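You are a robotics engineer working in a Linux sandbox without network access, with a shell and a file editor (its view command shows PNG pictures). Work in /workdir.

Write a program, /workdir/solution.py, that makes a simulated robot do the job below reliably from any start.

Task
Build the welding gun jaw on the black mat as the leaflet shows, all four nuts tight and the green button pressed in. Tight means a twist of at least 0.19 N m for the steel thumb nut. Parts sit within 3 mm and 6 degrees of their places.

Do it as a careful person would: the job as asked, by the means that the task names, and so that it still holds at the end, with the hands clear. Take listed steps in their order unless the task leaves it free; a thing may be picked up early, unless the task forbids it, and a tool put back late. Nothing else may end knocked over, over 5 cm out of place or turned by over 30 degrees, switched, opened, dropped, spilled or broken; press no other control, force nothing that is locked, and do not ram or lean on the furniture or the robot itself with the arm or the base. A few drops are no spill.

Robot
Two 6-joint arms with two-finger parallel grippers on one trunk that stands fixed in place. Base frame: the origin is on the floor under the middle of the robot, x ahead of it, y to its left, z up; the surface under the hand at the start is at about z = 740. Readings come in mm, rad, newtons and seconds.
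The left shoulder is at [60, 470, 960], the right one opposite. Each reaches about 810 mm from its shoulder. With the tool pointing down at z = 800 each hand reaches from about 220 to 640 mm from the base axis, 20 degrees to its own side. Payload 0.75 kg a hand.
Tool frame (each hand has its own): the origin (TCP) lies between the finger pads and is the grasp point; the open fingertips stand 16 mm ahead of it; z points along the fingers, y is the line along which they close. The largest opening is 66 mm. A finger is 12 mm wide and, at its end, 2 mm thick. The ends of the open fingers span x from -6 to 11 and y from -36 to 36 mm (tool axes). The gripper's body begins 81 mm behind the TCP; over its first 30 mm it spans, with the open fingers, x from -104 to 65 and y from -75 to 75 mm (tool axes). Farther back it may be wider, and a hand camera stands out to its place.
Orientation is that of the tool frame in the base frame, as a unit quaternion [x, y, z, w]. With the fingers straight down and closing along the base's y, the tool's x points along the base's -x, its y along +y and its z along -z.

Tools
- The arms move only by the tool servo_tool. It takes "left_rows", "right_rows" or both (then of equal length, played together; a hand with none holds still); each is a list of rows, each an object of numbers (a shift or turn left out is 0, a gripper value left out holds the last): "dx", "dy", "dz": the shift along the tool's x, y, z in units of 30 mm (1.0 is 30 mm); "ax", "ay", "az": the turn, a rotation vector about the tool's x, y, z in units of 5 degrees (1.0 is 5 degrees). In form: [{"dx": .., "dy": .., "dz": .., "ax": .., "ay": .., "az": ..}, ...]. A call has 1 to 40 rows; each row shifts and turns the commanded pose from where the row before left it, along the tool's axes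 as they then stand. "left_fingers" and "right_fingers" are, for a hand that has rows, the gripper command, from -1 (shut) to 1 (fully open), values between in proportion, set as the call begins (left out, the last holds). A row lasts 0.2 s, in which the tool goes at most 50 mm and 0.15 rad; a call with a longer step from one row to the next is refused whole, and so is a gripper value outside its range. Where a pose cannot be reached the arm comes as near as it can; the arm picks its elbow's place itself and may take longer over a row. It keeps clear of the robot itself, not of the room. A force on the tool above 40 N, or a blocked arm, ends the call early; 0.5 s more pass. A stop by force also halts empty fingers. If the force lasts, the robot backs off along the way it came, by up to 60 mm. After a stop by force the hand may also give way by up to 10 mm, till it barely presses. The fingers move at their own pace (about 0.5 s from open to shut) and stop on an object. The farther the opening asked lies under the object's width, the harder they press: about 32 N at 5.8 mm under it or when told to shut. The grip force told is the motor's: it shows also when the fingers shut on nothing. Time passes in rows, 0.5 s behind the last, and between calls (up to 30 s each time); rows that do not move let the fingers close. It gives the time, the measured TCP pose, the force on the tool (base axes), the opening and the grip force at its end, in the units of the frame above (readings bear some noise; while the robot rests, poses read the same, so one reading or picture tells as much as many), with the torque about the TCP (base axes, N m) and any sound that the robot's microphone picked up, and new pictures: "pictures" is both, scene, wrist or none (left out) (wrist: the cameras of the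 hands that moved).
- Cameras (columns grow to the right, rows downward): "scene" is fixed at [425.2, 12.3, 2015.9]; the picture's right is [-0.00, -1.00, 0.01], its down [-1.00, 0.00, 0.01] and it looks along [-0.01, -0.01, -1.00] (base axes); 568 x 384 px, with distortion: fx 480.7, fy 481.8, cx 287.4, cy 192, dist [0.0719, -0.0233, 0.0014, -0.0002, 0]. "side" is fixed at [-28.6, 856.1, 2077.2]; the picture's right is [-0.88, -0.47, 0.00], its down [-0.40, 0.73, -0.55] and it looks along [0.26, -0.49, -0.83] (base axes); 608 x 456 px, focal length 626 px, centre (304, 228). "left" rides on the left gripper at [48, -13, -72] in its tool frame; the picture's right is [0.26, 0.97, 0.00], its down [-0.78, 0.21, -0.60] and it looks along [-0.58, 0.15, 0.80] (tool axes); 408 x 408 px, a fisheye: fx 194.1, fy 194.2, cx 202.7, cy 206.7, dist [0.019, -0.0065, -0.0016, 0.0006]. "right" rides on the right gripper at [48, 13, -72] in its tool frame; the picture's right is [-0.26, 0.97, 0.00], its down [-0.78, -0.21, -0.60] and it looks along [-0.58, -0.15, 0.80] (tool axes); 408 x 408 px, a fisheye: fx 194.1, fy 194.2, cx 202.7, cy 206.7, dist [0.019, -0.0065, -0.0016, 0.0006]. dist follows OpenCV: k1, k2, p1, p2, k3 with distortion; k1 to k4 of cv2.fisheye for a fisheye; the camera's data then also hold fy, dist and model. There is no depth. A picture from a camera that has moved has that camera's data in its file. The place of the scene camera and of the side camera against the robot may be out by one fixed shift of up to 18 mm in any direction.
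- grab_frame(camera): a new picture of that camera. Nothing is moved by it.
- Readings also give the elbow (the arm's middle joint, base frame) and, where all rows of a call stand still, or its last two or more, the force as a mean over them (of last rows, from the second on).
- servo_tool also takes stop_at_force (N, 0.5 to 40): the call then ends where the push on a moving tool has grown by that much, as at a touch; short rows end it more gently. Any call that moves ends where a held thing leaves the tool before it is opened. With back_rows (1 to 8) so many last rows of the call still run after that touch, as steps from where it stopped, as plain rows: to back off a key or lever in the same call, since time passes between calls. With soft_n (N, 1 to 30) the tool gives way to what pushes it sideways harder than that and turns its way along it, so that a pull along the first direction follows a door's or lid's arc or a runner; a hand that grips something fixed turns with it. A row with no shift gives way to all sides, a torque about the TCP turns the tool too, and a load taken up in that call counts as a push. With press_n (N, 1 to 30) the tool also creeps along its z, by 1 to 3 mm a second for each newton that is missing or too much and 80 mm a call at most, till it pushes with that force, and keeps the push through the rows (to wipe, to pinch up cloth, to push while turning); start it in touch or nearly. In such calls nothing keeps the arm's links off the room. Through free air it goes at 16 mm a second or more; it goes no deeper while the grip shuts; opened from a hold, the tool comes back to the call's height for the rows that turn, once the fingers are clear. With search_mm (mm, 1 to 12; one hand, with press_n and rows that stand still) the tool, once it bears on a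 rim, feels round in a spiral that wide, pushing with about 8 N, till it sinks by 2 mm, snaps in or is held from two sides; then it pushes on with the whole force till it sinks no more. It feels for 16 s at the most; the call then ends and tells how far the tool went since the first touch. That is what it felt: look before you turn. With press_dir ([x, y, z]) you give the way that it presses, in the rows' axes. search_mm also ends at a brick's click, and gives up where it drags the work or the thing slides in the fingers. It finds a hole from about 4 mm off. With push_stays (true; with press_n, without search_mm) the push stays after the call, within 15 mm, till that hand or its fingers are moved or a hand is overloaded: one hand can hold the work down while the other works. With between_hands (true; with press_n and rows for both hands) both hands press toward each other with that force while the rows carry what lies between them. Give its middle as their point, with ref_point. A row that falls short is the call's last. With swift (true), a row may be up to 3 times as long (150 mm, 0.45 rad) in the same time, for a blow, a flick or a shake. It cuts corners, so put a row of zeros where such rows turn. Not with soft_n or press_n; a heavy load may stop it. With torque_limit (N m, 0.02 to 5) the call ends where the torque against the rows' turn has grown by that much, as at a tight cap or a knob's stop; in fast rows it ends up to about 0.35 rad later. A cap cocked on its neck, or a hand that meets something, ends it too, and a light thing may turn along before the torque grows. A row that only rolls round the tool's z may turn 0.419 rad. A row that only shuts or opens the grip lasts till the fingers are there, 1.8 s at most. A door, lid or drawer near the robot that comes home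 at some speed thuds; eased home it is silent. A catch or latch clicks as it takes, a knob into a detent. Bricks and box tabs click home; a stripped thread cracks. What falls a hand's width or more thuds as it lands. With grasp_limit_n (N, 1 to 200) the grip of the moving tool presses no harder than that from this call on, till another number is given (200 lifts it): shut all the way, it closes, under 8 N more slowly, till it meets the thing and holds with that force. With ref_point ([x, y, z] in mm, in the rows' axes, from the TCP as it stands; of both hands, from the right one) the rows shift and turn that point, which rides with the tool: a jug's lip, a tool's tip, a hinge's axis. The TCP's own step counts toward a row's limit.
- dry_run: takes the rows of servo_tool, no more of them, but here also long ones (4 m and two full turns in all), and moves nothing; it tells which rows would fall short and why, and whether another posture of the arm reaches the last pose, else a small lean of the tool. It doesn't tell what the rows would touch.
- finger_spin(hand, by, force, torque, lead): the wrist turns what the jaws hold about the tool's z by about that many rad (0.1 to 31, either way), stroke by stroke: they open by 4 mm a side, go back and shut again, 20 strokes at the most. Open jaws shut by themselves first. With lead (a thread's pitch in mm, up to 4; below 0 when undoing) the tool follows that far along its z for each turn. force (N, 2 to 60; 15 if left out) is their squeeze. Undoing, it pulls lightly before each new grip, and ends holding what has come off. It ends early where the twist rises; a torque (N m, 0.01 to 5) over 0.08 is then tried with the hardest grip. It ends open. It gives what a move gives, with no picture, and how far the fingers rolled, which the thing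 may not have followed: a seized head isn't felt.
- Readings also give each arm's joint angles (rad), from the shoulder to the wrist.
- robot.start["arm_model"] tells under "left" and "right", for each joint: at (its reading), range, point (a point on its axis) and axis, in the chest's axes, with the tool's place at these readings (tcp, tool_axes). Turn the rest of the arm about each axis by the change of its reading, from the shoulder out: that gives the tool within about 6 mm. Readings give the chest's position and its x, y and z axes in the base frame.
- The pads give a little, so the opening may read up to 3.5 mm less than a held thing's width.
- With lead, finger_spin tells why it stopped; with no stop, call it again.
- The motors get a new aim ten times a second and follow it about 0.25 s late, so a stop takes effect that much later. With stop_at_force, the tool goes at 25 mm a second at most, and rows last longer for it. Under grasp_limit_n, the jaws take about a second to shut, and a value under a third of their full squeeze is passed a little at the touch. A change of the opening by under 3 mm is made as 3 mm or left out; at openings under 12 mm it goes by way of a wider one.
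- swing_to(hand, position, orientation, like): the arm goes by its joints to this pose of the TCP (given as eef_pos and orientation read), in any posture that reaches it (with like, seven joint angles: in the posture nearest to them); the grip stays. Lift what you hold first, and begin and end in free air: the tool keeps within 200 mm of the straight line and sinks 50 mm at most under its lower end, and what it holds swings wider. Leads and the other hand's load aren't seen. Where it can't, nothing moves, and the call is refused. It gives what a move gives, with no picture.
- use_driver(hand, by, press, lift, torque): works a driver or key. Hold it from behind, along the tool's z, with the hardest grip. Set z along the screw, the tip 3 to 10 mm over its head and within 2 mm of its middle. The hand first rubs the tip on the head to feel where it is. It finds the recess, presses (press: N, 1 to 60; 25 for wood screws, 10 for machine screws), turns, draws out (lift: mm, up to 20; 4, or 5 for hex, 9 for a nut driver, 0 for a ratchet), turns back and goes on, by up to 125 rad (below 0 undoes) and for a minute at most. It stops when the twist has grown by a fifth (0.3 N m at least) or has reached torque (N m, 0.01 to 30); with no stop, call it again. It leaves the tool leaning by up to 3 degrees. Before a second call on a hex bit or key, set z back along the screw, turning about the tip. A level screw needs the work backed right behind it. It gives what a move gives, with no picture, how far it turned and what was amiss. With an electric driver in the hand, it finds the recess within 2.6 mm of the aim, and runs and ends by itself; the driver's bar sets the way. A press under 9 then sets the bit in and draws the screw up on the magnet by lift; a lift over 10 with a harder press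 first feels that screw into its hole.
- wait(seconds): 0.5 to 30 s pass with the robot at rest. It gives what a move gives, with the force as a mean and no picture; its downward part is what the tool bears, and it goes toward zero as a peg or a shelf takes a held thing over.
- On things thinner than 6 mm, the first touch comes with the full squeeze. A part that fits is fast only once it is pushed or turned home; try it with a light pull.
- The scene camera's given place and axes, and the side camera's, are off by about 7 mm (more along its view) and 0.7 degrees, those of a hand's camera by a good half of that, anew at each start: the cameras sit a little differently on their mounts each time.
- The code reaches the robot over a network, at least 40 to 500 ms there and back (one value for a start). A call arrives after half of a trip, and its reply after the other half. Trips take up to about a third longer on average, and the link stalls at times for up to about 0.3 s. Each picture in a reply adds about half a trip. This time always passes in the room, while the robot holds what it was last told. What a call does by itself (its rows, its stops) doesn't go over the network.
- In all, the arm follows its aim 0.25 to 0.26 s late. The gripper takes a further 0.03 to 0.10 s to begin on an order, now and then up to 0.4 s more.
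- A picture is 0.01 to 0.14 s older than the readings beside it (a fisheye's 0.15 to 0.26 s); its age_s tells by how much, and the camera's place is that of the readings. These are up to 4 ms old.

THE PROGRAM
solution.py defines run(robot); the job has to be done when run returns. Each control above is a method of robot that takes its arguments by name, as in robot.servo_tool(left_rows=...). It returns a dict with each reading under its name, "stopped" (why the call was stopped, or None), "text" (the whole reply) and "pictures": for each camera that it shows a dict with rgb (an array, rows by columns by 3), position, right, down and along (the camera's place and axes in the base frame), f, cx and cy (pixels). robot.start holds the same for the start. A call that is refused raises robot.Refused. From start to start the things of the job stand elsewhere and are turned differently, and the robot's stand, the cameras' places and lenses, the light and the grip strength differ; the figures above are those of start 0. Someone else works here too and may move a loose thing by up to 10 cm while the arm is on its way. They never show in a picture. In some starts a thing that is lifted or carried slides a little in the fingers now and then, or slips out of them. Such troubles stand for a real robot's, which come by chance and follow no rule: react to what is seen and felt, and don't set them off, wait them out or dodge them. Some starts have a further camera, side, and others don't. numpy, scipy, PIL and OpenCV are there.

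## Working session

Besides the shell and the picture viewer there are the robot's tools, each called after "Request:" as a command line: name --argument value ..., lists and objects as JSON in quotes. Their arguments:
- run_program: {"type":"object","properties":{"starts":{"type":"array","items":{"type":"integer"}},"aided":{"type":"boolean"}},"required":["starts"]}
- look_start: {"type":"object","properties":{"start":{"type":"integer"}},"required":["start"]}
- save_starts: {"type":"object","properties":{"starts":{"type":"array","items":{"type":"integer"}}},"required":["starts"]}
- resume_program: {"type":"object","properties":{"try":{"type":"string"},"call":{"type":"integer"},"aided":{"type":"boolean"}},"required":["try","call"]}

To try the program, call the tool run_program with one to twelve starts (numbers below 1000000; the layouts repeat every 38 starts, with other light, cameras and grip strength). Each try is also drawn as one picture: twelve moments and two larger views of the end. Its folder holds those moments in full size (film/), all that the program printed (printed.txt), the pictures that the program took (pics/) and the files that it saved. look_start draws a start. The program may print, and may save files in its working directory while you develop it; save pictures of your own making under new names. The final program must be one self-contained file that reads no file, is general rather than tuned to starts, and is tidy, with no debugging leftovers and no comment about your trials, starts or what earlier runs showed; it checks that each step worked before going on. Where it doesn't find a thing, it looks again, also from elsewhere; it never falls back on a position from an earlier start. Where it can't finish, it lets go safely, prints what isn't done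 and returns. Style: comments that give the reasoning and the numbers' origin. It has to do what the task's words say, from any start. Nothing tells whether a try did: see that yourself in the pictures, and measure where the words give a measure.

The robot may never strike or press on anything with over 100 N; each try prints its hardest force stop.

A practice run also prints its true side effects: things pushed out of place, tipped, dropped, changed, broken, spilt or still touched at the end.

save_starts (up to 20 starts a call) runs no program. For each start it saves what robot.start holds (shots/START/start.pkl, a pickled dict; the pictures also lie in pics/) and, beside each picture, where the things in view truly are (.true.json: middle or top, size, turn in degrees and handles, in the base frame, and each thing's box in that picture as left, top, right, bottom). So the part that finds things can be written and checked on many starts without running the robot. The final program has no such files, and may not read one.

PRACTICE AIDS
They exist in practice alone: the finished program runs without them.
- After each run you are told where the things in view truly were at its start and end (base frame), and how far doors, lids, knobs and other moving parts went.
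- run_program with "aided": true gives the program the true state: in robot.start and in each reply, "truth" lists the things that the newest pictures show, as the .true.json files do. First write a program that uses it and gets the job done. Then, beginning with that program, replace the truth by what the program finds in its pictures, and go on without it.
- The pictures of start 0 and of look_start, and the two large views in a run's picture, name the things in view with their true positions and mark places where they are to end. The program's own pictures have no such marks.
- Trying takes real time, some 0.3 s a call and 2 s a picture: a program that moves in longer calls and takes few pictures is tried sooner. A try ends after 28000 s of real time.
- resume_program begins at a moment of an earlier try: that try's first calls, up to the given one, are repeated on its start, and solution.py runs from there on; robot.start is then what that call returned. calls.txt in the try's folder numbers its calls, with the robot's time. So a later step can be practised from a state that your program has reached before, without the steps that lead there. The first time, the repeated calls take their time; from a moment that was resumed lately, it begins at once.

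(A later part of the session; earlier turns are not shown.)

```bash
cd /workdir && wc -l src/* && cat src/h_planner.py
```

```text
   265 src/a_geometry.py
   155 src/b_camera.py
   117 src/c_parts.py
   224 src/d_belief.py
   315 src/e_arm.py
   122 src/f_eyes.py
   537 src/g_finder.py
   256 src/h_planner.py
   331 src/i_hands.py
   569 src/j_build.py
    12 src/k_main.py
  2903 total


# ----------------------------------------------------------------------------------------------
# Planning: where the gripper has room, how to hold a part, and how to get it from here to there
# ----------------------------------------------------------------------------------------------
def draw_heights(heights, corner, shape, T):
    """Raises a map of 1 mm cells to the upper side of a shape."""
    for piece in shape.pieces:
        if piece.planes is not None:
            cloud = apply(T, np.vstack([piece.skin[:, :3], piece.creases[:, :3], getattr(piece, "corners", piece.skin[:, :3])]))
            low, high = (np.clip(np.rint(end[:2] - corner).astype(int) + pad, 0, heights.shape) for end, pad in ((cloud.min(0), -5), (cloud.max(0), 6)))
            x, y = np.ogrid[low[0]:high[0], low[1]:high[1]]
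            top, bottom = np.inf, -np.inf
            for plane in piece.planes:
                n = T[:3, :3] @ plane[:3]
                level = (plane[3] + n @ T[:3, 3] - n[0] * (x + corner[0]) - n[1] * (y + corner[1])) / (n[2] if abs(n[2]) > 1e-4 else 1e-4)
                top, bottom = (np.minimum(top, level), bottom) if n[2] > -1e-4 else (top, np.maximum(bottom, level))
            cells = heights[low[0]:high[0], low[1]:high[1]]
            np.maximum(cells, np.where(top > bottom, top, 0), out=cells)


class Ground:
    """The height of everything on the bench. Hands come and go straight up and down, so this is all that they can meet."""
    CORNER, SIZE = np.array([100.0, -750]), (850, 1550)

    def __init__(self, things):
        self.heights = np.full(self.SIZE, TABLE, np.float32)
        for shape, T in [(PLATFORM, np.eye(4))] + [(thing.shape, thing.T) for thing in things]:
            draw_heights(self.heights, self.CORNER, shape, T)
        self.grown = {0: self.heights}

    @classmethod
    def cells(cls, points):
        return np.clip(np.rint(points[:, :2] - cls.CORNER).astype(np.int32), 0, np.int32(cls.SIZE) - 1)

    def under(self, points, margin):
        """The greatest height within margin (mm) of each point."""
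        if margin not in self.grown:
            self.grown[margin] = cv2.dilate(self.heights, cv2.getStructuringElement(cv2.MORPH_ELLIPSE if margin < 9 else cv2.MORPH_RECT, (2 * margin + 1,) * 2))
        return self.grown[margin][tuple(self.cells(points).T)]

    def wants(self, arm, T, openings):
        """The gripper's points at T, and how much higher each would have to be to clear the ground."""
        blade = FINGERS[1].cloud[FINGERS[1].cloud[:, 2] > -25]
        blades = apply(T, np.vstack([(blade + Y * opening / 2) * (1, side, 1) for opening in openings for side in (1, -1)]))
        rest = np.vstack([apply(U, shape.cloud) for shape, U in arm.pieces(max(openings))])
        rest = apply(T, rest[rest[:, 2] <= -25])
        # The blades are placed by sight to a millimetre or two; the rest of the gripper is known less well.
        points = np.vstack([blades, rest])
        return points, np.maximum(np.r_[self.under(blades, 2) + 0.8, self.under(rest, 7) + 5] - points[:, 2], arm.barred(T, points))

    def rise(self, arm, T):
        """How much higher than T the hand, with what it holds, has to be to travel safely."""
        points = apply(T, np.vstack([apply(U, shape.cloud[::3]) for shape, U in arm.pieces(OPEN) + arm.pieces(OPEN / 3)[:2]]))
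        wanted = np.maximum(self.under(points, 13) + 18 - points[:, 2], arm.barred(T, points) + 5)
        if arm.held:  # it may swing between the pads; this allows for 20 degrees
            points = apply(T @ arm.held.local, arm.held.shape.cloud[::2])
            wanted = np.r_[wanted, self.under(points, 13) + 14 + 0.35 * norm(points - T[:3, 3]) - points[:, 2]]
        return wanted.max()

    def route(self, arm, T):
        """Joint readings that take the hand up, across by its joints, and down to T."""
        lifts = np.maximum([self.rise(arm, U) for U in (arm.T, T)], 0.0)
        if arm.held and norm((T - arm.T)[:2, 3]) > 60:  # a load is carried above the tallest thing, known or not
            lifts = np.maximum(lifts, [TABLE + 85 - apply(U @ arm.held.local, arm.held.shape.cloud)[:, 2].min() for U in (arm.T, T)])
        for _ in range(12):
            ends = [arm.within_reach(shifted(U, Z * lift)) for U, lift in zip((arm.T, T), lifts)]
            first, last = (arm.tool.readings_for(end) for end in ends)
            shares = np.linspace(0, 1, int((abs(last - first) * (2, 2, 2, 1, 1, 1)).max() / 0.125) + 2)
            across = first + shares[:, None] * (last - first)
            wanted = max(self.rise(arm, arm.tool.truly(q)) for q in across)
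            if wanted < 3:
                down = [arm.tool.readings_for(arm.within_reach(shifted(T, Z * lift))) for lift in np.linspace(lifts[1], 0, int(lifts[1] / 25) + 2)]
                return arm.line(ends[0], step=25) + list(across[1:]) + down[1:]
            heights = np.array([end[2, 3] for end in ends])
            lifts += np.maximum(heights.min() + min(wanted, 40) + 3 - heights, 0)
        raise Trouble("no way is clear for the hand")


def grips_of(kind):
    """Every way to hold a kind of thing: the tool's pose in the thing's frame, the width, and a cost."""
    pinches = kind.grips
    if kind.profile:
        z0, z1, width = max(kind.profile, key=lambda step: step[2])
        heights = ((z1 - 8, 0), ((z0 + z1) / 2, 0.06), (z1 - 3.5, 0.3)) if z1 - z0 > 15 else (((z0 + z1) / 2, 0),)
        pinches = [((0, 0, z), width, Y, cost) for z, cost in heights]
    sides = [R for R in kind.rests if not kind.profile and abs(R[0, 0]) > 0.99]  # the cylinder may lie on any of its four
    found = []
    for (point, width, across, cost), R in itertools.product(pinches, sides or [np.eye(3)]):
        for lean in np.arange(-180, 180, 7.5) if kind.profile else np.arange(-52.5, 53, 7.5):
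            for turn in (0,) if kind.profile else (0, np.pi):
                for depth in (9, 6.5, 4, 2, 0.7):  # how far the fingertips reach past the point
                    T = pose(point, R.T @ turn_onto(Y, across) @ rot(Y * lean * DEG) @ DOWN @ rot(Z * turn)) @ pose((-PAD_X, 0, depth - TIP_Z))
                    hand = np.vstack([FINGERS[s].cloud[::2] + s * Y * (width / 2 + 2) for s in (1, -1)])
                    if kind.profile or not kind.shape.sunk(apply(T, hand), -1.2).any():
                        found.append((T, width, cost + 0.25 * (1 - depth / 9) ** 2 + 0.2 * (depth < 1)))
    return dict(zip(("T", "width", "cost"), map(np.array, zip(*found))))


def look_alikes(kind, T):
    """The poses in which a thing takes up the same room as at T, including any flipped over."""
    if not kind.profile:
        return np.array([T, T @ flat_pose(0, 0, 0, np.pi)] if kind.two_faced else [T])
    axis = T[:3, 2]
    if abs(axis[2]) < 0.95:  # a lying part is taken with the fingers level, or nearly
        side = unit(np.cross(Z, axis))
        T, turns = pose(T[:3, 3], np.c_[np.cross(side, axis), side, axis]), np.add.outer((0, 180), (0, 12, -12, 24, -24)).ravel()
    else:
        turns = range(0, 360, 15)
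    flips = [np.eye(4), pose(Z * kind.height, rot(Y * np.pi))][:1 + kind.two_faced]
    return np.array([T @ flip @ flat_pose(0, 0, 0, turn * DEG) for flip in flips for turn in turns])


class Stop:
    """One pose of a part on its way, with the cost of each grip there.

    lift: how far the part has to move straight up or down here. drop: how far above it may be let go.
    fussy: the part is to be fitted here, which wants a firm grip and an upright tool.
    """

    def __init__(self, kind, T, lift=30, drop=0, fussy=False, cost=0.0):
        self.T, self.poses, self.lift, self.drop, self.fussy, self.cost = T, look_alikes(kind, T), lift, drop, fussy, cost

    def rate(self, arms, grips, grace=0):
        """Costs by arm, grip and look-alike, from the joints' ranges alone; grace (mm and degrees) eases the limits."""
        self.arms, self.grips, self.grace, self.checked = arms, grips, grace, {}
        self.tools = self.poses @ grips["T"][:, None]
        lifted = self.tools + np.outer(np.r_[Z * self.lift, 0], (0, 0, 0, 1))
        lean = np.arccos(np.clip(-self.tools[..., 2, 2], -1, 1))
        costs = []
        for arm in arms:
            slack = np.minimum(arm.tool.slack(self.tools), arm.tool.slack(lifted))
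            cost = self.cost + (1.5 if self.fussy else 0.25) * (lean / (45 * DEG)) ** 2 + 0.3 * np.exp(-np.maximum(slack, 0) / (7 * DEG))
            cost += 0.02 * abs(arm.tool.solve(self.tools)[..., 5])
            for T in arm.tried:  # what has failed once is better done from another side, by 25 degrees or more
                cosine = ((self.tools[..., :3, :3] * T[:3, :3]).sum((-2, -1)) - 1) / 2
                cost += 0.6 * (norm(self.tools[..., :3, 3] - T[:3, 3]) < 40) * np.exp(10 * (cosine - 1))
            cost[self.fussy & (grips["cost"] >= 1)] = np.inf
            costs.append(np.where((slack > (1.5 - grace) * DEG) & (lean < (56 + 2 * grace) * DEG), cost, np.inf))
        self.costs = np.array(costs)
        self.best = self.costs.min(-1)

    def check(self, a, g, judge):
        """Finds the best look-alike for which arm a with grip g truly has room."""
        if (a, g) in self.checked:
            return False
        best = (np.inf, None)
        for k in np.argsort(self.costs[a, g]):
            if self.costs[a, g, k] >= best[0]:
                break
            extra, choice = judge(self.arms[a], self.tools[g, k], self.grips["width"][g], self.drop + self.grace)
            if self.costs[a, g, k] + extra < best[0]:
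                best = (self.costs[a, g, k] + extra, dict(choice, tool=self.tools[g, k], part=self.poses[k], twin=inverse(self.T) @ self.poses[k]))
        self.best[a, g], self.checked[a, g] = best
        return True


class Planner:
    """Plans for one part in the scene as it now is."""
    GRIPS = {}

    def __init__(self, scene, arms, thing):
        self.scene, self.arms, self.thing, self.kind = scene, arms, thing, thing.kind
        others = [other for other in scene.things if other is not thing]
        self.loose = [other for other in others if other.kind in SMALL and not other.built]
        self.ground, self.fixed = Ground(others), Ground([other for other in others if other not in self.loose])

    @classmethod
    def grips(cls, kind):
        if kind not in cls.GRIPS:
            cls.GRIPS[kind] = grips_of(kind)
        return cls.GRIPS[kind]

    def judge(self, arm, T, width, drop):
        """The cost of the gripper's surroundings at T, with the opening, the rise and the small parts to clear away first."""
        best = (np.inf, {})
        for cost, opening in ((0, min(width + 16, OPEN)), (0.15, width + 7)):
            if self.fixed.wants(arm, T, (width, opening))[1].max() <= drop:
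                points, wanted = self.ground.wants(arm, T, (width, opening))
                hits = points[wanted > drop, :2]
                blockers = {min(self.loose, key=lambda other: norm(other.middle[:2] - hit) - other.shape.radius) for hit in hits[::1 + len(hits) // 8]}
                rise = float(np.clip(wanted.max(), 0, drop))
                cost += 1.5 * len(blockers) + 0.025 * rise
                if cost < best[0]:
                    best = (cost, dict(opening=opening, rise=rise, blockers=blockers))
                if best[0] < 0.15:
                    break
        return best

    def riders(self, T):
        """The loose small parts that are on, in or under the way of this part at pose T."""
        heights = np.zeros(Ground.SIZE, np.float32)
        draw_heights(heights, Ground.CORNER, self.kind.shape, T)
        cloud = apply(T, self.kind.shape.cloud)
        found = []
        for other in self.loose:
            covered = heights[tuple(Ground.cells(other.cloud).T)] > 0
            beneath = cloud[norm(cloud[:, :2] - other.middle[:2]) < other.shape.radius + 3, 2].min(initial=np.inf)
            if covered.mean() > 0.1 and other.cloud[:, 2].max() > beneath - 2:
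                found.append(other)
        return found

    def spots(self, near):
        """Stops on bare wood not far from near: for each way to lie, the best for each arm and for a change of arms."""
        kind, free = self.kind, np.zeros(Ground.SIZE, np.uint8)
        cv2.fillConvexPoly(free, np.rint(self.scene.bench[:, 1::-1] - Ground.CORNER[::-1]).astype(np.int32), 1)
        free &= self.ground.heights < TABLE + 0.5
        for place in self.scene.unknown:
            cv2.circle(free, tuple(map(int, place[1::-1] - Ground.CORNER[::-1])), 12, 0, -1)
        room = cv2.distanceTransform(free, cv2.DIST_L2, 5)
        cells = np.argwhere(room[::10, ::10] > 26) * 10
        places = cells + Ground.CORNER
        reach = np.array([norm(places - arm.tool.shoulder[:2]) for arm in self.arms])
        awkward = np.maximum(reach - 540, 0) + 2 * np.maximum(340 - reach, 0) + np.maximum(290 - places[:, 0], 0)
        roomy = np.minimum(room[tuple(cells.T)], 75) - 0.08 * norm(places - near[:2])
        stops = []
        for R in kind.rests[:1 if kind is CYLINDER else 3]:
            upright = kind.profile and abs(R[2, 2]) > 0.99
            for yaw in (0,) if upright else np.arange(0, 180 if kind.two_faced else 360, 22.5) * DEG:
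                T = kind.resting(rot(Z * yaw) @ R, 0, 0, TABLE)
                T = shifted(T, -apply(T, kind.grips[0][0] if kind.grips else kind.shape.middle) * (1, 1, 0))
                outline = apply(T, kind.shape.cloud[::1 + len(kind.shape.cloud) // 120])[:, :2]
                clear = room[tuple(Ground.cells((places[:, None] + outline).reshape(-1, 2)).T)].reshape(len(places), -1).min(1)
                worth = np.where(clear > 12, roomy + np.minimum(clear, 30), -np.inf)
                for best in {np.argmax(worth - cost) for cost in (*awkward, awkward.max(0))}:
                    if clear[best] > 12:
                        stops.append(Stop(kind, shifted(T, np.r_[places[best], 0]), cost=0.002 * (105 - worth[best])))
        return stops

    def plan(self, goals, between=(), grips=None, arms=None, grace=0):
        """The first leg (arm, grip, start, end, cost of all legs) of the cheapest way to one of goals, or None.

        Only the stops on the way that looks cheapest are checked for room, until one holds.
        """
        held, arms, grips = grips is not None, arms or self.arms, grips or self.grips(self.kind)
        stops = [Stop(self.kind, self.thing.T)] + list(goals) + list(between)
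        for stop in stops:
            stop.rate(arms, grips, grace)
        if held:
            stops[0].best[:], stops[0].checked = 0, dict.fromkeys(np.ndindex(stops[0].best.shape), {})
        while True:
            table = np.array([stop.best.ravel() for stop in stops])
            spent, ways = np.r_[0, np.full(len(stops) - 1, np.inf)], [[] for _ in stops]
            for _ in range(4):
                sources = (spent[:, None] + table).argmin(0)
                totals = (spent[:, None] + table).min(0) + np.tile(grips["cost"], len(arms)) + 1 + table
                better = [(k, totals[k].argmin()) for k in range(1, len(stops)) if totals[k].min() < spent[k] - 1e-9]
                for k, total, way in [(k, totals[k, c], ways[sources[c]] + [(sources[c], k, *divmod(c, len(grips["cost"])))]) for k, c in better]:
                    spent[k], ways[k] = total, way
            goal = 1 + spent[1:1 + len(goals)].argmin() if goals else 0
            if not ways[goal]:
                return None
            if not any(stops[k].check(a, g, self.judge) for *ends, a, g in ways[goal] for k in ends):
                _, end, a, g = ways[goal][0]
                return {"arm": arms[a], "width": grips["width"][g], "seen at": stops[0].T, "start": stops[0].checked[a, g],
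                        "stop": stops[end], "end": stops[end].checked[a, g], "cost": spent[goal]}
```

```bash
cd /workdir && cat src/j_build.py src/k_main.py
```

```text
# ----------------------------------------------------------------------------------------------
# Building: the leaflet's steps, and fitting a held part over its studs
# ----------------------------------------------------------------------------------------------
class Seat:
    """A part's place in the base plate's frame. gates: the heights at which a close fit begins on the way
    down. drop: how far the part may slide by itself, if the gripper has no room. tips: how it is
    expected to tip until the handle plate holds it down. on: the tipping seat that it lies on."""

    def __init__(self, kind, xy, z, gates, drop=0, tips=None, on=None, home=None):
        self.kind, self.T, self.gates, self.drop, self.tips, self.on, self.home = kind, flat_pose(*xy, z), gates, drop, tips, on, home
        self.thing, self.place, self.twist, self.done = None, None, 0, False

    @property
    def tipped(self):
        if self.on:
            return self.on.thing.local @ inverse(self.on.T)
        return np.eye(4) if self.tips is None else self.tips

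    @property
    def steady(self):
        return self.on is None and self.tips is None and self.kind not in (CYLINDER, PIN)


def tipping(edge, towards, degrees):
    """The motion of something that tips over an edge of what it lies on."""
    return pose(edge, rot(unit(np.cross(Z, towards)) * degrees * DEG)) @ pose(-np.array(edge))


def leaflet_steps():
    A, B, P, C = STUDS.values()
    between = np.add(A, B) / 2
    sleeves = 38.0  # the tops of the bush and the sleeves, 30 mm on the plate's 8
    # Both arms are heavier at their tubes, and tip as far as their holes' play or the mat lets them.
    straight = Seat(STRAIGHT, A, 14, [sleeves], 1, tipping((112.5, 0, 14), X, 4))
    hooked = Seat(HOOKED, P, 14, [sleeves], 1, tipping((142, 59, 14), (0.92, 0.38, 0), 6.5))
    return [Seat(BUSH, P, 8, [SHORT], 25), Seat(SLEEVE, A, 8, [LONG], 25), Seat(SLEEVE, B, 8, [LONG], 25),
            Seat(WHITE_WASHER, P, 8, [sleeves], 12), Seat(STRIP, between, 8, [sleeves], 5), straight, hooked,
            Seat(WHITE_WASHER, P, 32, [sleeves], 2, on=hooked), Seat(STRIP, between, 32, [sleeves], 2, on=straight),
            Seat(CYLINDER, C, 8, [SHORT], 1), Seat(SPACER, C, 20, [SHORT], 25), Seat(PIN, LEVER_HOLE, 14, [28, 20], 2, home=14),
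            Seat(TOP, A, 38, [LONG, SHORT], 1), Seat(BROWN_WASHER, A, 46, [LONG], 8), Seat(BROWN_WASHER, B, 46, [LONG], 8),
            # A nut sinks 3 mm before its thread begins, and is home 8 mm lower.
            *(Seat(NUT, stud, top - 3, [top + 1], 1, home=top - 11) for stud, top in ((A, LONG), (B, LONG), (P, SHORT), (C, SHORT))),
            Seat(BUTTON, BUTTON_HOLE, 43, [46], home=39)]


class Fitting:
    """Brings a held part down to its seat."""

    def __init__(self, builder, arm, seat, end):
        self.builder, self.arm, self.seat, self.end, self.base, self.thing = builder, arm, seat, end, builder.base, arm.held
        self.gate = seat.gates[0]
        self.grip = self.thing.local

    @property
    def place(self):
        """Where the part belongs, in the base plate's frame. The rod's eye and the pin go where the lever truly is."""
        T, scene = self.seat.T, self.builder.scene
        lever = lambda: apply(scene.one(HOOKED).local, (0, 50, 6))
        if self.seat.kind is CYLINDER:
            T = T @ flat_pose(0, 0, 0, azimuth(lever() - T[:3, 3]))
        if self.seat.kind is PIN:
            T = flat_pose(*(lever() if self.gate < 25 else apply(scene.one(CYLINDER).local, (125, 0, 20)))[:2], T[2, 3])
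        return T @ self.end["twin"]  # the look-alike that the part is held as

    @property
    def miss(self):
        return gap(self.place, inverse(self.base.T) @ self.thing.T)

    @property
    def height(self):
        """Of the part's lowest face, at the hole that is nearest to the fingers."""
        return self.seat.T[2, 3] + (apply(inverse(self.base.T) @ self.thing.T, self.key) - apply(self.place, self.key))[2]

    @property
    def key(self):
        return np.array({STRAIGHT: (95, 0, 0), TOP: (55, 45, 0)}.get(self.seat.kind, (0, 0, 0)), float)

    def target(self, height, aside=(0, 0), turn=0):
        """The tool's pose for the part at this height. If a touch has tilted it in the pads, the tool doesn't follow."""
        wanted = self.base.T @ shifted(self.place, np.r_[aside, height - self.seat.T[2, 3]]) @ flat_pose(0, 0, 0, turn)
        tool = wanted @ inverse(self.grip)
        tool = nudged(tool, gap(tool @ self.thing.local, wanted) * (0, 0, 0, 0, 0, not self.seat.kind.profile))
        return shifted(tool, apply(wanted, self.key) - apply(tool @ self.thing.local, self.key))

    def look(self, touched=True):
        arm, thing, scene = self.arm, self.thing, self.builder.scene
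        thing.loosen(about_middle(thing.kind, thing.local, thing.wobble(0.3, 0.7)))
        if touched:
            self.base.loosen(Builder.JOSTLED)
        view = self.builder.watch(arm)
        for kind in {CYLINDER: (HOOKED,), PIN: (HOOKED, CYLINDER)}.get(thing.kind, ()):
            scene.one(kind).loosen(spread(0.2, (0.3, 0.3, 0.3 + 0.5 * touched)))
            self.builder.track(scene.one(kind), [view])
        scene.drop_views()
        if not touched:
            self.grip = thing.local

    def go(self, *heights, step=20.0, pace=8, touched=True):
        self.arm.follow(self.arm.line(*map(self.target, heights), step=step), pace, picture=True, free=not touched)
        self.look(touched)

    def wobble(self, height):
        """Rubs the part round on the rim in a spiral, turning it a little to and fro, so that it drops in."""
        turns = np.arange(14) * np.pi / 4
        circle = np.minimum(1 + turns / 2, 3)[:, None] * np.c_[np.cos(turns), np.sin(turns)]
        twists = np.sin(1.5 * turns) * (0.8 * DEG if self.seat.kind in (STRIP, STRAIGHT, TOP) else 0)
        poses = [self.target(height, aside, twist) for aside, twist in zip(circle, twists)] + [self.target(height)]
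        self.arm.follow([self.arm.tool.readings_for(T) for T in poses], picture=True, free=False)
        self.look()

    def approach(self):
        """Comes down to the studs' tops in free air, so that the last look is a close one."""
        if self.height > max(self.gate, LONG) + 25:
            self.go(max(self.gate, LONG) + 12, pace=12, touched=False)
        elif self.seat.kind in (CYLINDER, PIN):
            self.look(False)
        if self.gate < SHORT and self.seat.kind not in (PIN, BUTTON):
            self.go(LONG + 5, pace=12, touched=False)

    def enter(self, gate):
        """Gets the part past the rim at a gate."""
        self.gate = gate
        for attempt in range(8):
            self.go(*(gate + above for above in ((9, 3) if gate == self.seat.gates[0] else (2,))), touched=gate != self.seat.gates[0])
            depth = 8 if self.seat.on else 6  # the arm pushes with about 1.5 N for each mm that it falls short
            self.go(gate - depth, step=2, pace=3)
            if self.height > gate - 2.2:
                self.wobble(gate - depth + 1)
            if self.height <= gate - 2.2:
                return
        raise Trouble(f"the {self.seat.kind.name} does not go on")

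    def lower(self):
        """Goes down to the seat in stages, so that a jam is met with 25 N at most. What still jams is left to slide by itself."""
        goal, jams = self.seat.T[2, 3] + self.end["rise"], 0
        while self.height > goal + 1.5 and jams < 2:
            before = self.height
            self.go(max(goal - 1, before - 16), step=5, pace=6)
            if self.height > max(goal + 1.5, before - 4):
                jams += 1
                self.wobble(max(self.height - 5, goal - 2))


class Screwing:
    """Runs a nut down its stud and tightens it, stroke by stroke.

    Where the arm cannot stand upright over the stud, the leaning hand swings round it on a cone.
    """
    PITCH, HEAD, OPENING = 1.25, 10.0, 36.0  # an M8 thread; the middle of the nut's head; 6 mm clear on each side
    STEP = 7.5 * DEG
    # N m: where the nut plainly bears; as the task asks; and enough, since the pads slip at 0.22 to 0.33.
    SNUG, TIGHT, AMPLE = 0.1, 0.19, 0.28
    IDLE = 0.04  # the wrist's own friction, as it reads while a free nut is turned

    def __init__(self, builder, seat):
        self.builder, self.seat, self.nut, self.base = builder, seat, seat.thing, builder.base
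        self.arm, self.grip, self.turns = self.longest_stroke()
        self.turn = None  # where on its way round the hand is

    @property
    def foot(self):
        return self.nut.local[2, 3]

    def tool(self, turn, foot, grip=None):
        return self.base.T @ flat_pose(*self.seat.T[:2, 3], foot, turn) @ (self.grip if grip is None else grip)

    def longest_stroke(self):
        """The arm, the grip and the run of clockwise turns that have both reach and room all the way down."""
        ground = Ground([thing for thing in self.builder.scene.things if thing is not self.nut])
        turns, best = -self.STEP * np.arange(96), (0,)
        # The first lean puts the wrist right over the stud. The tips stay 3 mm above the washer.
        for lean in (-PAD_X / (HAND + 11), *np.radians(np.r_[10:46:5, -10:-46:-5])):
            grip = pose(self.HEAD * Z, rot(Y * lean) @ DOWN) @ pose((-PAD_X, 0, 7 - TIP_Z))
            poses = np.array([[self.tool(turn, foot, grip) for turn in turns[:48]] for foot in (self.seat.home, LONG + 10)])
            for arm in self.builder.arms:
                slack, run = arm.tool.slack(poses).min(0), 0
                able = [s > 2 * DEG and ground.wants(arm, T, (24, self.OPENING))[1].max() < 1 for s, T in zip(slack, poses[0])]
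                for k, ok in enumerate(able + able):
                    run = min(run + 1, 44) * ok
                    worth = (run - 1) * (1 - abs(lean)) * (1 + 0.02 * (arm is self.builder.busy))
                    if worth > best[0]:
                        best = (worth, arm, grip, turns[k + 1 - run:k + 1])
        if not best[0] or len(best[3]) < 5:
            raise Trouble("no hand can turn the nut")
        return best[1:]

    def look(self):
        self.base.loosen(Builder.JOSTLED)
        self.nut.loosen(spread((0.05, 0.05, 0.7), (0.2, 0.2, 0)))
        seen = self.builder.track(self.nut, [self.builder.watch(self.arm, self.nut)])
        self.builder.scene.drop_views()
        return seen

    def readings(self, turns, sink=0.0):
        """The joints' way through these turns, from where the shoulder and the elbow now are."""
        move = self.arm.by_wrist(self.tool(turns[0], self.foot), apply(self.base.T, (*self.seat.T[:2, 3], self.foot + self.HEAD)))
        return [self.arm.tool.readings_for(move @ self.tool(turn, self.foot - sink * (turns[0] - turn) / (2 * np.pi))) for turn in turns]

    def take_up(self, turn, within):
        """Opens, goes to a turn, and makes sure that the pads are at the nut's head, within so many mm sideways."""
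        arm = self.arm
        if self.turn is None:
            self.builder.travel(arm, self.tool(turn, self.foot), opening=self.OPENING, picture=True)
            self.look()
            self.turn = turn
        back, self.turn = np.linspace(self.turn, turn, int(abs(self.turn - turn) / self.STEP + 1.5)), turn
        arm.follow([arm.q] * 3 + [arm.tool.readings_for(self.tool(turn, self.foot)) for turn in back], opening=self.OPENING, picture=True)
        if not self.look() and not self.look():
            raise Trouble("the nut has come off its stud")
        for _ in range(3):
            miss = gap(self.tool(turn, self.foot), arm.T)[:3]
            if -2 - min(self.foot - self.seat.home, 1) < miss[2] < 2 and norm(miss[:2]) < within:
                break
            arm.follow(arm.line(self.tool(turn, self.foot)), 8)

    def twists(self, turns, steps):
        """Shuts the fingers and goes through turns, so many steps at a time. Yields the twist felt after each part."""
        arm, path = self.arm, self.readings(turns, self.PITCH)
        for k in range(1, len(path), steps):
            reply = arm.follow(path[:1] * 4 * (k == 1) + path[k:k + steps], free=False, opening=0, torque_limit=self.AMPLE)
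            if arm.width < 20:
                raise Trouble("the fingers have lost the nut")
            self.turn = turns[np.argmin([norm(q - arm.q) for q in path])]
            yield reply[arm.side + "_wrist_torque"][2] - self.IDLE
            if reply["stopped"]:
                return

    def run_down(self):
        """Makes long strokes until the nut bears.

        Pads that go on slipping round a tight nut work their way off it. From snug to slipping is
        about 40 degrees, so for the last turns the twist is felt that often.
        """
        for _ in range(int(12 * 2 * np.pi / (self.turns[0] - self.turns[-1])) + 3):
            self.take_up(self.turns[0], 4)
            left = self.foot - self.seat.home
            snug = any(twist > self.SNUG and left < 5 for twist in self.twists(self.turns, 5 if left < 3.7 else len(self.turns)))
            self.nut.local = shifted(self.nut.local, Z * (self.turn - self.turns[0]) / (2 * np.pi) * self.PITCH)
            if snug:
                return
        raise Trouble("the nut does not run down")

    def wrench(self):
        """One short stroke, which ends where the pads begin to slip over the head's twelve flats. Gives the greatest twist."""
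        turns, peak = self.turns[max(len(self.turns) // 2 - 3, 0):][:7], 0
        self.take_up(turns[0], 2.5)
        for twist in self.twists(turns, 1):
            peak = max(peak, twist)
            if peak > self.AMPLE or self.TIGHT < peak > twist + 0.05:
                break
        return peak

    def tighten(self):
        """Turns the nut until its twist is ample, or is enough and rises no more from stroke to stroke. Gives that twist."""
        before = self.seat.twist
        if not before:
            self.run_down()
        for _ in range(10):
            twist = self.wrench()
            if twist > self.AMPLE or min(twist, before) > self.TIGHT + 0.01 and abs(twist - before) < 0.035:
                break
            before = twist
        arm = self.arm
        arm.follow([arm.q] * 3 + arm.line(shifted(arm.T, 25 * Z)), 15, picture=True, opening=self.OPENING)
        return max(twist, before)


class Builder(Hands):
    JOSTLED = spread((0.8, 0.8, 0), (0, 0, 0.4))  # the base plate lies loose, and any touch may shift it

    def __init__(self, robot):
        super().__init__(robot)
        self.seats = leaflet_steps()
        self.surveys = 0
        self.found_at = None  # the base plate's pose on the mat at the start

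    @property
    def base(self):
        return self.scene.one(BASE)

    def survey(self):
        """Looks over the whole bench with both hands' cameras, and finds what is on it."""
        scene, again = self.scene, self.surveys % 2 == 1
        self.surveys += 1
        for arm in self.arms:
            arm.swing(arm.tool.solve(self.home(arm)))
        for arm in self.arms:
            for T in self.stations(arm, again):
                q = arm.tool.readings_for(T)
                arm.follow(np.linspace(arm.q, q, int(abs(q - arm.q).max() / 0.12) + 2)[1:], picture=True, opening=OPEN)
                scene.take(arm, arm.reply["pictures"].pop(arm.side))
            arm.swing(arm.tool.solve(self.home(arm)))
            views = [view for view in scene.views if view.arm is arm]
            arm.wood = wood_colour(views)
            if not arm.calibrated:
                arm.calibrated = any(scene.calibrate(views[k:k + 2]) for k in range(0, len(views) - 1, 2))
        if not scene.find_furniture():
            raise Trouble("the base plate was not found")
        scene.find_small(Relief(scene.views))
        scene.drop_views()
        self.found_at = inverse(scene.one(MAT).T) @ self.base.T
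        return True

    @property
    def work(self):
        """The base plate, and what sits on it in a known pose."""
        return [self.base] + [seat.thing for seat in self.seats if seat.thing and seat.thing.sure]

    def watch(self, arm, unsure=None):
        """A look at the work, and a second with more doubt if the work doesn't show where it should."""
        for least in (0.55, 0.45):
            view = self.look(arm, unsure)
            work = [thing for thing in self.work if thing is not unsure]
            found = [thing for thing in work if thing in view.used]
            if found and view.steadied.share(*found) > least or not self.scene.sightings(view, work, least=25):
                return view
            self.base.loosen(50 * self.JOSTLED)
        raise Trouble("the base plate is not where it was")

    def find_work(self):
        """Makes sure where the base plate is, since a mishap may have shoved it far."""
        scene, base, work = self.scene, self.base, self.work
        marker = next((thing for thing in work if thing.kind is TOP), base)
        believed, offset = base.T, inverse(marker.T) @ base.T

        def fit_at(T):
            base.reset(T, about_middle(BASE, T, RESTING + spread((5, 5, 0), (0, 0, 3))))
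            match = scene.fit(scene.views, work)
            return match.share() if match else 0, match

        try:
            for thing in work:
                thing.sure = False
            self.look_round(base)
            share, match = fit_at(believed)
            if share < 0.65:
                relief, loose = Relief(self.visit(self.round_about(base.middle))), [t for t in scene.all(TOP) if not t.built]
                found = relief.search(marker.kind, np.eye(3), marker.T[2, 3] - TABLE, scene.random, loose, "black" if marker is base else None)
                share, match = fit_at(max([believed] + [T @ offset for _, T in found], key=lambda T: fit_at(T)[0]))
            if share < 0.5:
                fit_at(believed)
                raise Trouble("the base plate was not found again")
            match.keep()
        finally:
            scene.drop_views()
            for thing in work:
                thing.sure = True

    def recover(self):
        super().recover()
        if self.base:
            self.find_work()

    def seat_stop(self, seat, base=None):
        lift = (LONG if seat.kind not in (PIN, BUTTON) else seat.gates[0]) + 6 - seat.T[2, 3]
        raised = apply(seat.tipped, seat.T[:3, 3])[2] - seat.T[2, 3] + 1 if seat.on and base is None else 0
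        return Stop(seat.kind, (self.base.T if base is None else base) @ shifted(seat.T, raised * Z), lift, seat.drop, True)

    def next_leg(self, thing, seat):
        """A leg that takes a part towards its seat, or (with no seat) out of the way; or else a part that has to go first.

        Parts go by way of the bench where they have to be turned over or change hands.
        """
        planner = Planner(self.scene, self.arms, thing)
        goals = [self.seat_stop(seat)] if seat else planner.spots(thing.middle)
        riders = [] if thing.kind in SMALL else [rider for T in [thing.T] + [goal.T for goal in goals[:1]] for rider in planner.riders(T)]
        if riders:
            return None, riders[0]
        spots = []
        for grace in (0, 1.5, 3):
            leg = planner.plan(goals, spots, grace=grace)
            if seat and not spots and (not leg or leg["cost"] > 2.3):
                spots = planner.spots((thing.middle + self.base.middle) / 2)
                leg = planner.plan(goals, spots, grace=grace)
            if leg:
                blockers = leg["start"]["blockers"] | leg["end"]["blockers"] if seat else ()
                return leg, min(blockers, key=lambda other: norm(other.middle - thing.middle), default=None)
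        raise Trouble(f"there is no way to move the {thing.kind.name}")

    def carry(self, thing, seat=None):
        """Picks a part up and takes it one leg on."""
        if not self.examine(thing):
            return
        leg, hindrance = self.next_leg(thing, seat)
        if hindrance:
            return self.carry(hindrance)
        arm, last = leg["arm"], leg["stop"].fussy
        self.close_on(thing, leg)
        self.take_hold(arm, thing)
        arm.follow(arm.line(shifted(arm.T, 35 * Z)), 15, picture=True, free=False)
        self.glance(arm)
        end = self.bring(arm, [self.seat_stop(seat) if last else leg["stop"]])
        if not end:
            self.set_aside(arm)
        elif last:
            self.fit(arm, seat, end)
        else:
            self.put_down(arm, end)

    def fit(self, arm, seat, end):
        arm.tried.append(end["tool"])
        fitting = Fitting(self, arm, seat, end)
        fitting.approach()
        for gate in seat.gates:
            fitting.enter(gate)
        fitting.lower()
        seat.place = seat.tipped @ fitting.place
        thing = self.let_go(arm, end["opening"], self.base)
        thing.reset(seat.place, RESTING, self.base)
        seat.thing, thing.built = thing, True
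        self.base.loosen(4 * self.JOSTLED)
        arm.follow(arm.line(shifted(arm.T, 25 * Z)), 15, picture=True, free=False)

    def check(self, seat, above=4.0):
        """Makes sure that a part that has been let go sits in its place, at most so many mm high; if not, it counts as loose again."""
        thing, expected = seat.thing, seat.thing.local
        # One picture from above can mislead; before the part is taken off again, it is seen from two sides.
        for views, least in ((lambda: [self.look(self.busy, thing)], 0.45), (lambda: self.look_round(thing), 0.4)):
            thing.reset(expected, about_middle(thing.kind, expected, thing.wobble((0.4, 0.4, 1.5), 1 if seat.steady else 1.5)), self.base)
            seen = self.track(thing, views(), least)
            self.scene.drop_views()
            off = apply(thing.local, thing.shape.middle) - apply(seat.place, thing.shape.middle)
            if seen and norm(off[:2]) < 4 and off[2] < above:
                thing.sure = seat.steady
                return
        seat.thing, thing.built = None, False
        thing.hang_on(None)
        raise Trouble(f"the {seat.kind.name} does not sit right")

    def press(self, thing, forces):
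        """Pushes on a part with the shut fingertips, with one force after another until it snaps in."""
        tips = [pose(Z * thing.kind.height, rot(Y * lean * DEG) @ DOWN) @ pose((-PAD_X, 0, -TIP_Z)) for lean in range(-45, 46, 3)]
        grips = dict(T=np.array(tips), width=np.zeros(len(tips)), cost=np.zeros(len(tips)))
        leg = Planner(self.scene, self.arms, thing).plan([Stop(thing.kind, thing.T, 15, 0, True)], (), grips, grace=2)
        if not leg:
            raise Trouble(f"no hand can press the {thing.kind.name}")
        arm, tool = leg["arm"], inverse(self.base.T) @ leg["end"]["tool"]
        self.travel(arm, self.base.T @ tool, picture=True, opening=0)
        for above in (5, -2):
            self.glance(arm)
            arm.follow(arm.line(shifted(self.base.T @ tool, above * Z)), 6, picture=True, free=above > 0)
        self.glance(arm)
        for force in forces:
            if "snap" in arm.push(force)["text"]:
                break
        arm.follow(arm.line(shifted(arm.T, 25 * Z)), 15, picture=True, opening=OPEN, free=False)
        self.base.loosen(self.JOSTLED)
        thing.loosen(spread((0, 0, 2), 0))
        self.track(thing, [self.watch(arm, thing)])
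        self.scene.drop_views()

    def tighten(self, seat):
        seat.twist = Screwing(self, seat).tighten()
        return True

    def work_at(self, seat):
        """Does the next thing that one step of the leaflet needs, and tells whether that was the last."""
        if not seat.thing:
            spare = [thing for thing in self.scene.all(seat.kind) if not thing.built]
            if spare:
                self.carry(min(spare, key=lambda thing: norm(thing.middle - self.base.middle)), seat)
            else:
                self.search(seat.kind)
            return False
        self.check(seat)
        for arm in self.arms:
            arm.tried = []
        high = lambda: seat.thing.local[2, 3] > seat.home + 1.8
        if seat.kind is PIN and high():  # it binds if the eye and the lever's hole are not quite in line
            self.press(seat.thing, (6,))
            self.check(seat, 2.6)
        if seat.kind is NUT:
            self.tighten(seat)
        if seat.kind is BUTTON:
            self.press(seat.thing, (12, 20, 30))
            if high():
                raise Trouble("the button has not gone in")
        seat.done = True
        return True

    def workplace(self):
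        """Where the base plate has to be for the hands to reach all seats: as it lies, if that will do."""
        large = [seat for seat in self.seats if seat.kind in (STRAIGHT, HOOKED, CYLINDER, TOP)]

        def efforts(base):
            stops = [self.seat_stop(seat, base) for seat in large]
            for stop, seat in zip(stops, large):
                stop.rate(self.arms, Planner.grips(seat.kind))
            return np.array([stop.best.min() for stop in stops])

        if efforts(self.base.T).max() < 1.4:
            return None
        ground = Ground([thing for thing in self.scene.things if thing is not self.base and not thing.built and thing.kind not in SMALL])
        loose = Ground([thing for thing in self.scene.all(*SMALL) if not thing.built])
        arms = np.vstack([apply(seat.T, seat.kind.shape.cloud[::4]) for seat in large[:2]])
        best = (np.inf, None)
        for x, y, turn in itertools.product(range(-45, 136, 15), (0, -15, -30, -45), (-12, 0, 12)):
            T = self.base.T @ flat_pose(x + 60, y + 50, 0, turn * DEG) @ pose((-60, -50, 0))
            swept = np.vstack([apply(nudged(self.base.T, share * gap(self.base.T, T)), BASE.shape.cloud[::4]) for share in (0.25, 0.5, 0.75, 1)])
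            if max(ground.under(np.vstack([swept, apply(T, arms)]), 7).max(), loose.under(swept, 5).max()) < TABLE + 4:
                # Each mm that the plate hangs over the mat's edge (25 mm off at the left and the front) counts extra.
                cost = efforts(T).sum() + 0.003 * np.hypot(x, y) + 0.01 * (abs(turn) + max(-x - 25, 0) + max(-y - 25, 0))
                best = min(best, (cost, T), key=lambda entry: entry[0])
        return best[1]

    def slide(self, handle, goal, within):
        """Draws the base plate to a pose on the mat by a part that sits on it. Tells whether it has got within so many mm."""
        base, mat = self.base, self.scene.one(MAT)
        miss = lambda: norm((apply(mat.T @ goal, BASE.shape.cloud) - base.cloud)[:, :2]).max()
        if miss() < within:
            return True
        leg = Planner(self.scene, self.arms, handle).plan([Stop(handle.kind, mat.T @ goal @ handle.local, 10, 80)])
        if not leg:
            raise Trouble("no hand can slide the base plate")
        arm, level = leg["arm"], np.array([1, 1, 0, 0, 0, 1])
        self.close_on(handle, leg)
        first, lag = arm.T, 3
        try:
            base.hang_on(arm.tool)
            for _ in range(12):
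                # The plate's friction keeps the soft arm behind its aim, so the aim lies that much beyond the goal.
                lacks = gap(arm.T, mat.T @ goal @ inverse(base.T) @ arm.T) * level
                lead = np.r_[lag * unit(lacks[:3]), np.clip(3 * lacks[3:], -3 * DEG, 3 * DEG)]
                aim = nudged(first, gap(first, arm.T) * level + lacks + lead)
                arm.follow(arm.line(aim), 10, picture=True, free=False)
                lag = min(norm(gap(arm.T, aim)[:2]), 15)
                base.loosen(spread(1.5, 1))
                self.glance(arm)
                if miss() < 0.6 * within:
                    break
            arm.follow([arm.q], free=False)
        finally:
            base.hang_on(None)
            base.reset(flat_pose(*base.T[:2, 3], (mat.T @ goal)[2, 3], heading(base.T)), RESTING + 4 * self.JOSTLED)
        arm.servo([{}] * 3, opening=leg["start"]["opening"])
        arm.follow(arm.line(shifted(arm.T, 25 * Z)), 15, picture=True, free=False)
        self.glance(arm)
        return miss() < within

    def build(self):
        if not self.base:
            self.persist(self.survey, patience=3)
            self.persist(self.take_stock)
        for before, seat in zip([None] + self.seats, self.seats):
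            # The first strip is the first part by which a hand can both draw and turn the plate.
            if seat.kind is STRAIGHT and not seat.thing and (place := self.workplace()) is not None:
                self.persist(self.slide, before.thing, inverse(self.scene.one(MAT).T) @ place, 6, patience=3)
            # A nut eases off a little while the others draw the plate down, so all get a second turn.
            if seat.kind is BUTTON and not seat.thing:
                for other in self.seats:
                    if other.kind is NUT:
                        self.persist(self.tighten, other)
            if not seat.done:
                self.persist(self.work_at, seat)
        self.persist(self.slide, self.scene.one(TOP), self.found_at, 2.3, patience=2)

    def leave(self):
        """Empties the busy hand, if need be, and takes it away from the work."""
        self.lost = []
        try:
            self.persist(lambda: self.park() or True, patience=3)
        except Trouble as trouble:
            print("The hand could not be parked:", trouble)

    def undone(self):
        return [f"{seat.kind.name} (step {k})" for k, seat in enumerate(self.seats, 1)
                if not seat.done or seat.kind is NUT and seat.twist < Screwing.TIGHT]


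def run(robot):
    builder = Builder(robot)
    try:
        builder.build()
    except Exception as error:  # whatever it was, the hand must not stay in the work
        builder.upset = True
        print("Giving up:", error)
    builder.leave()
    undone = builder.undone()
    print("Not done: " + ", ".join(undone) if undone else "The jaw is built, its nuts are tight and the button is in.")
```

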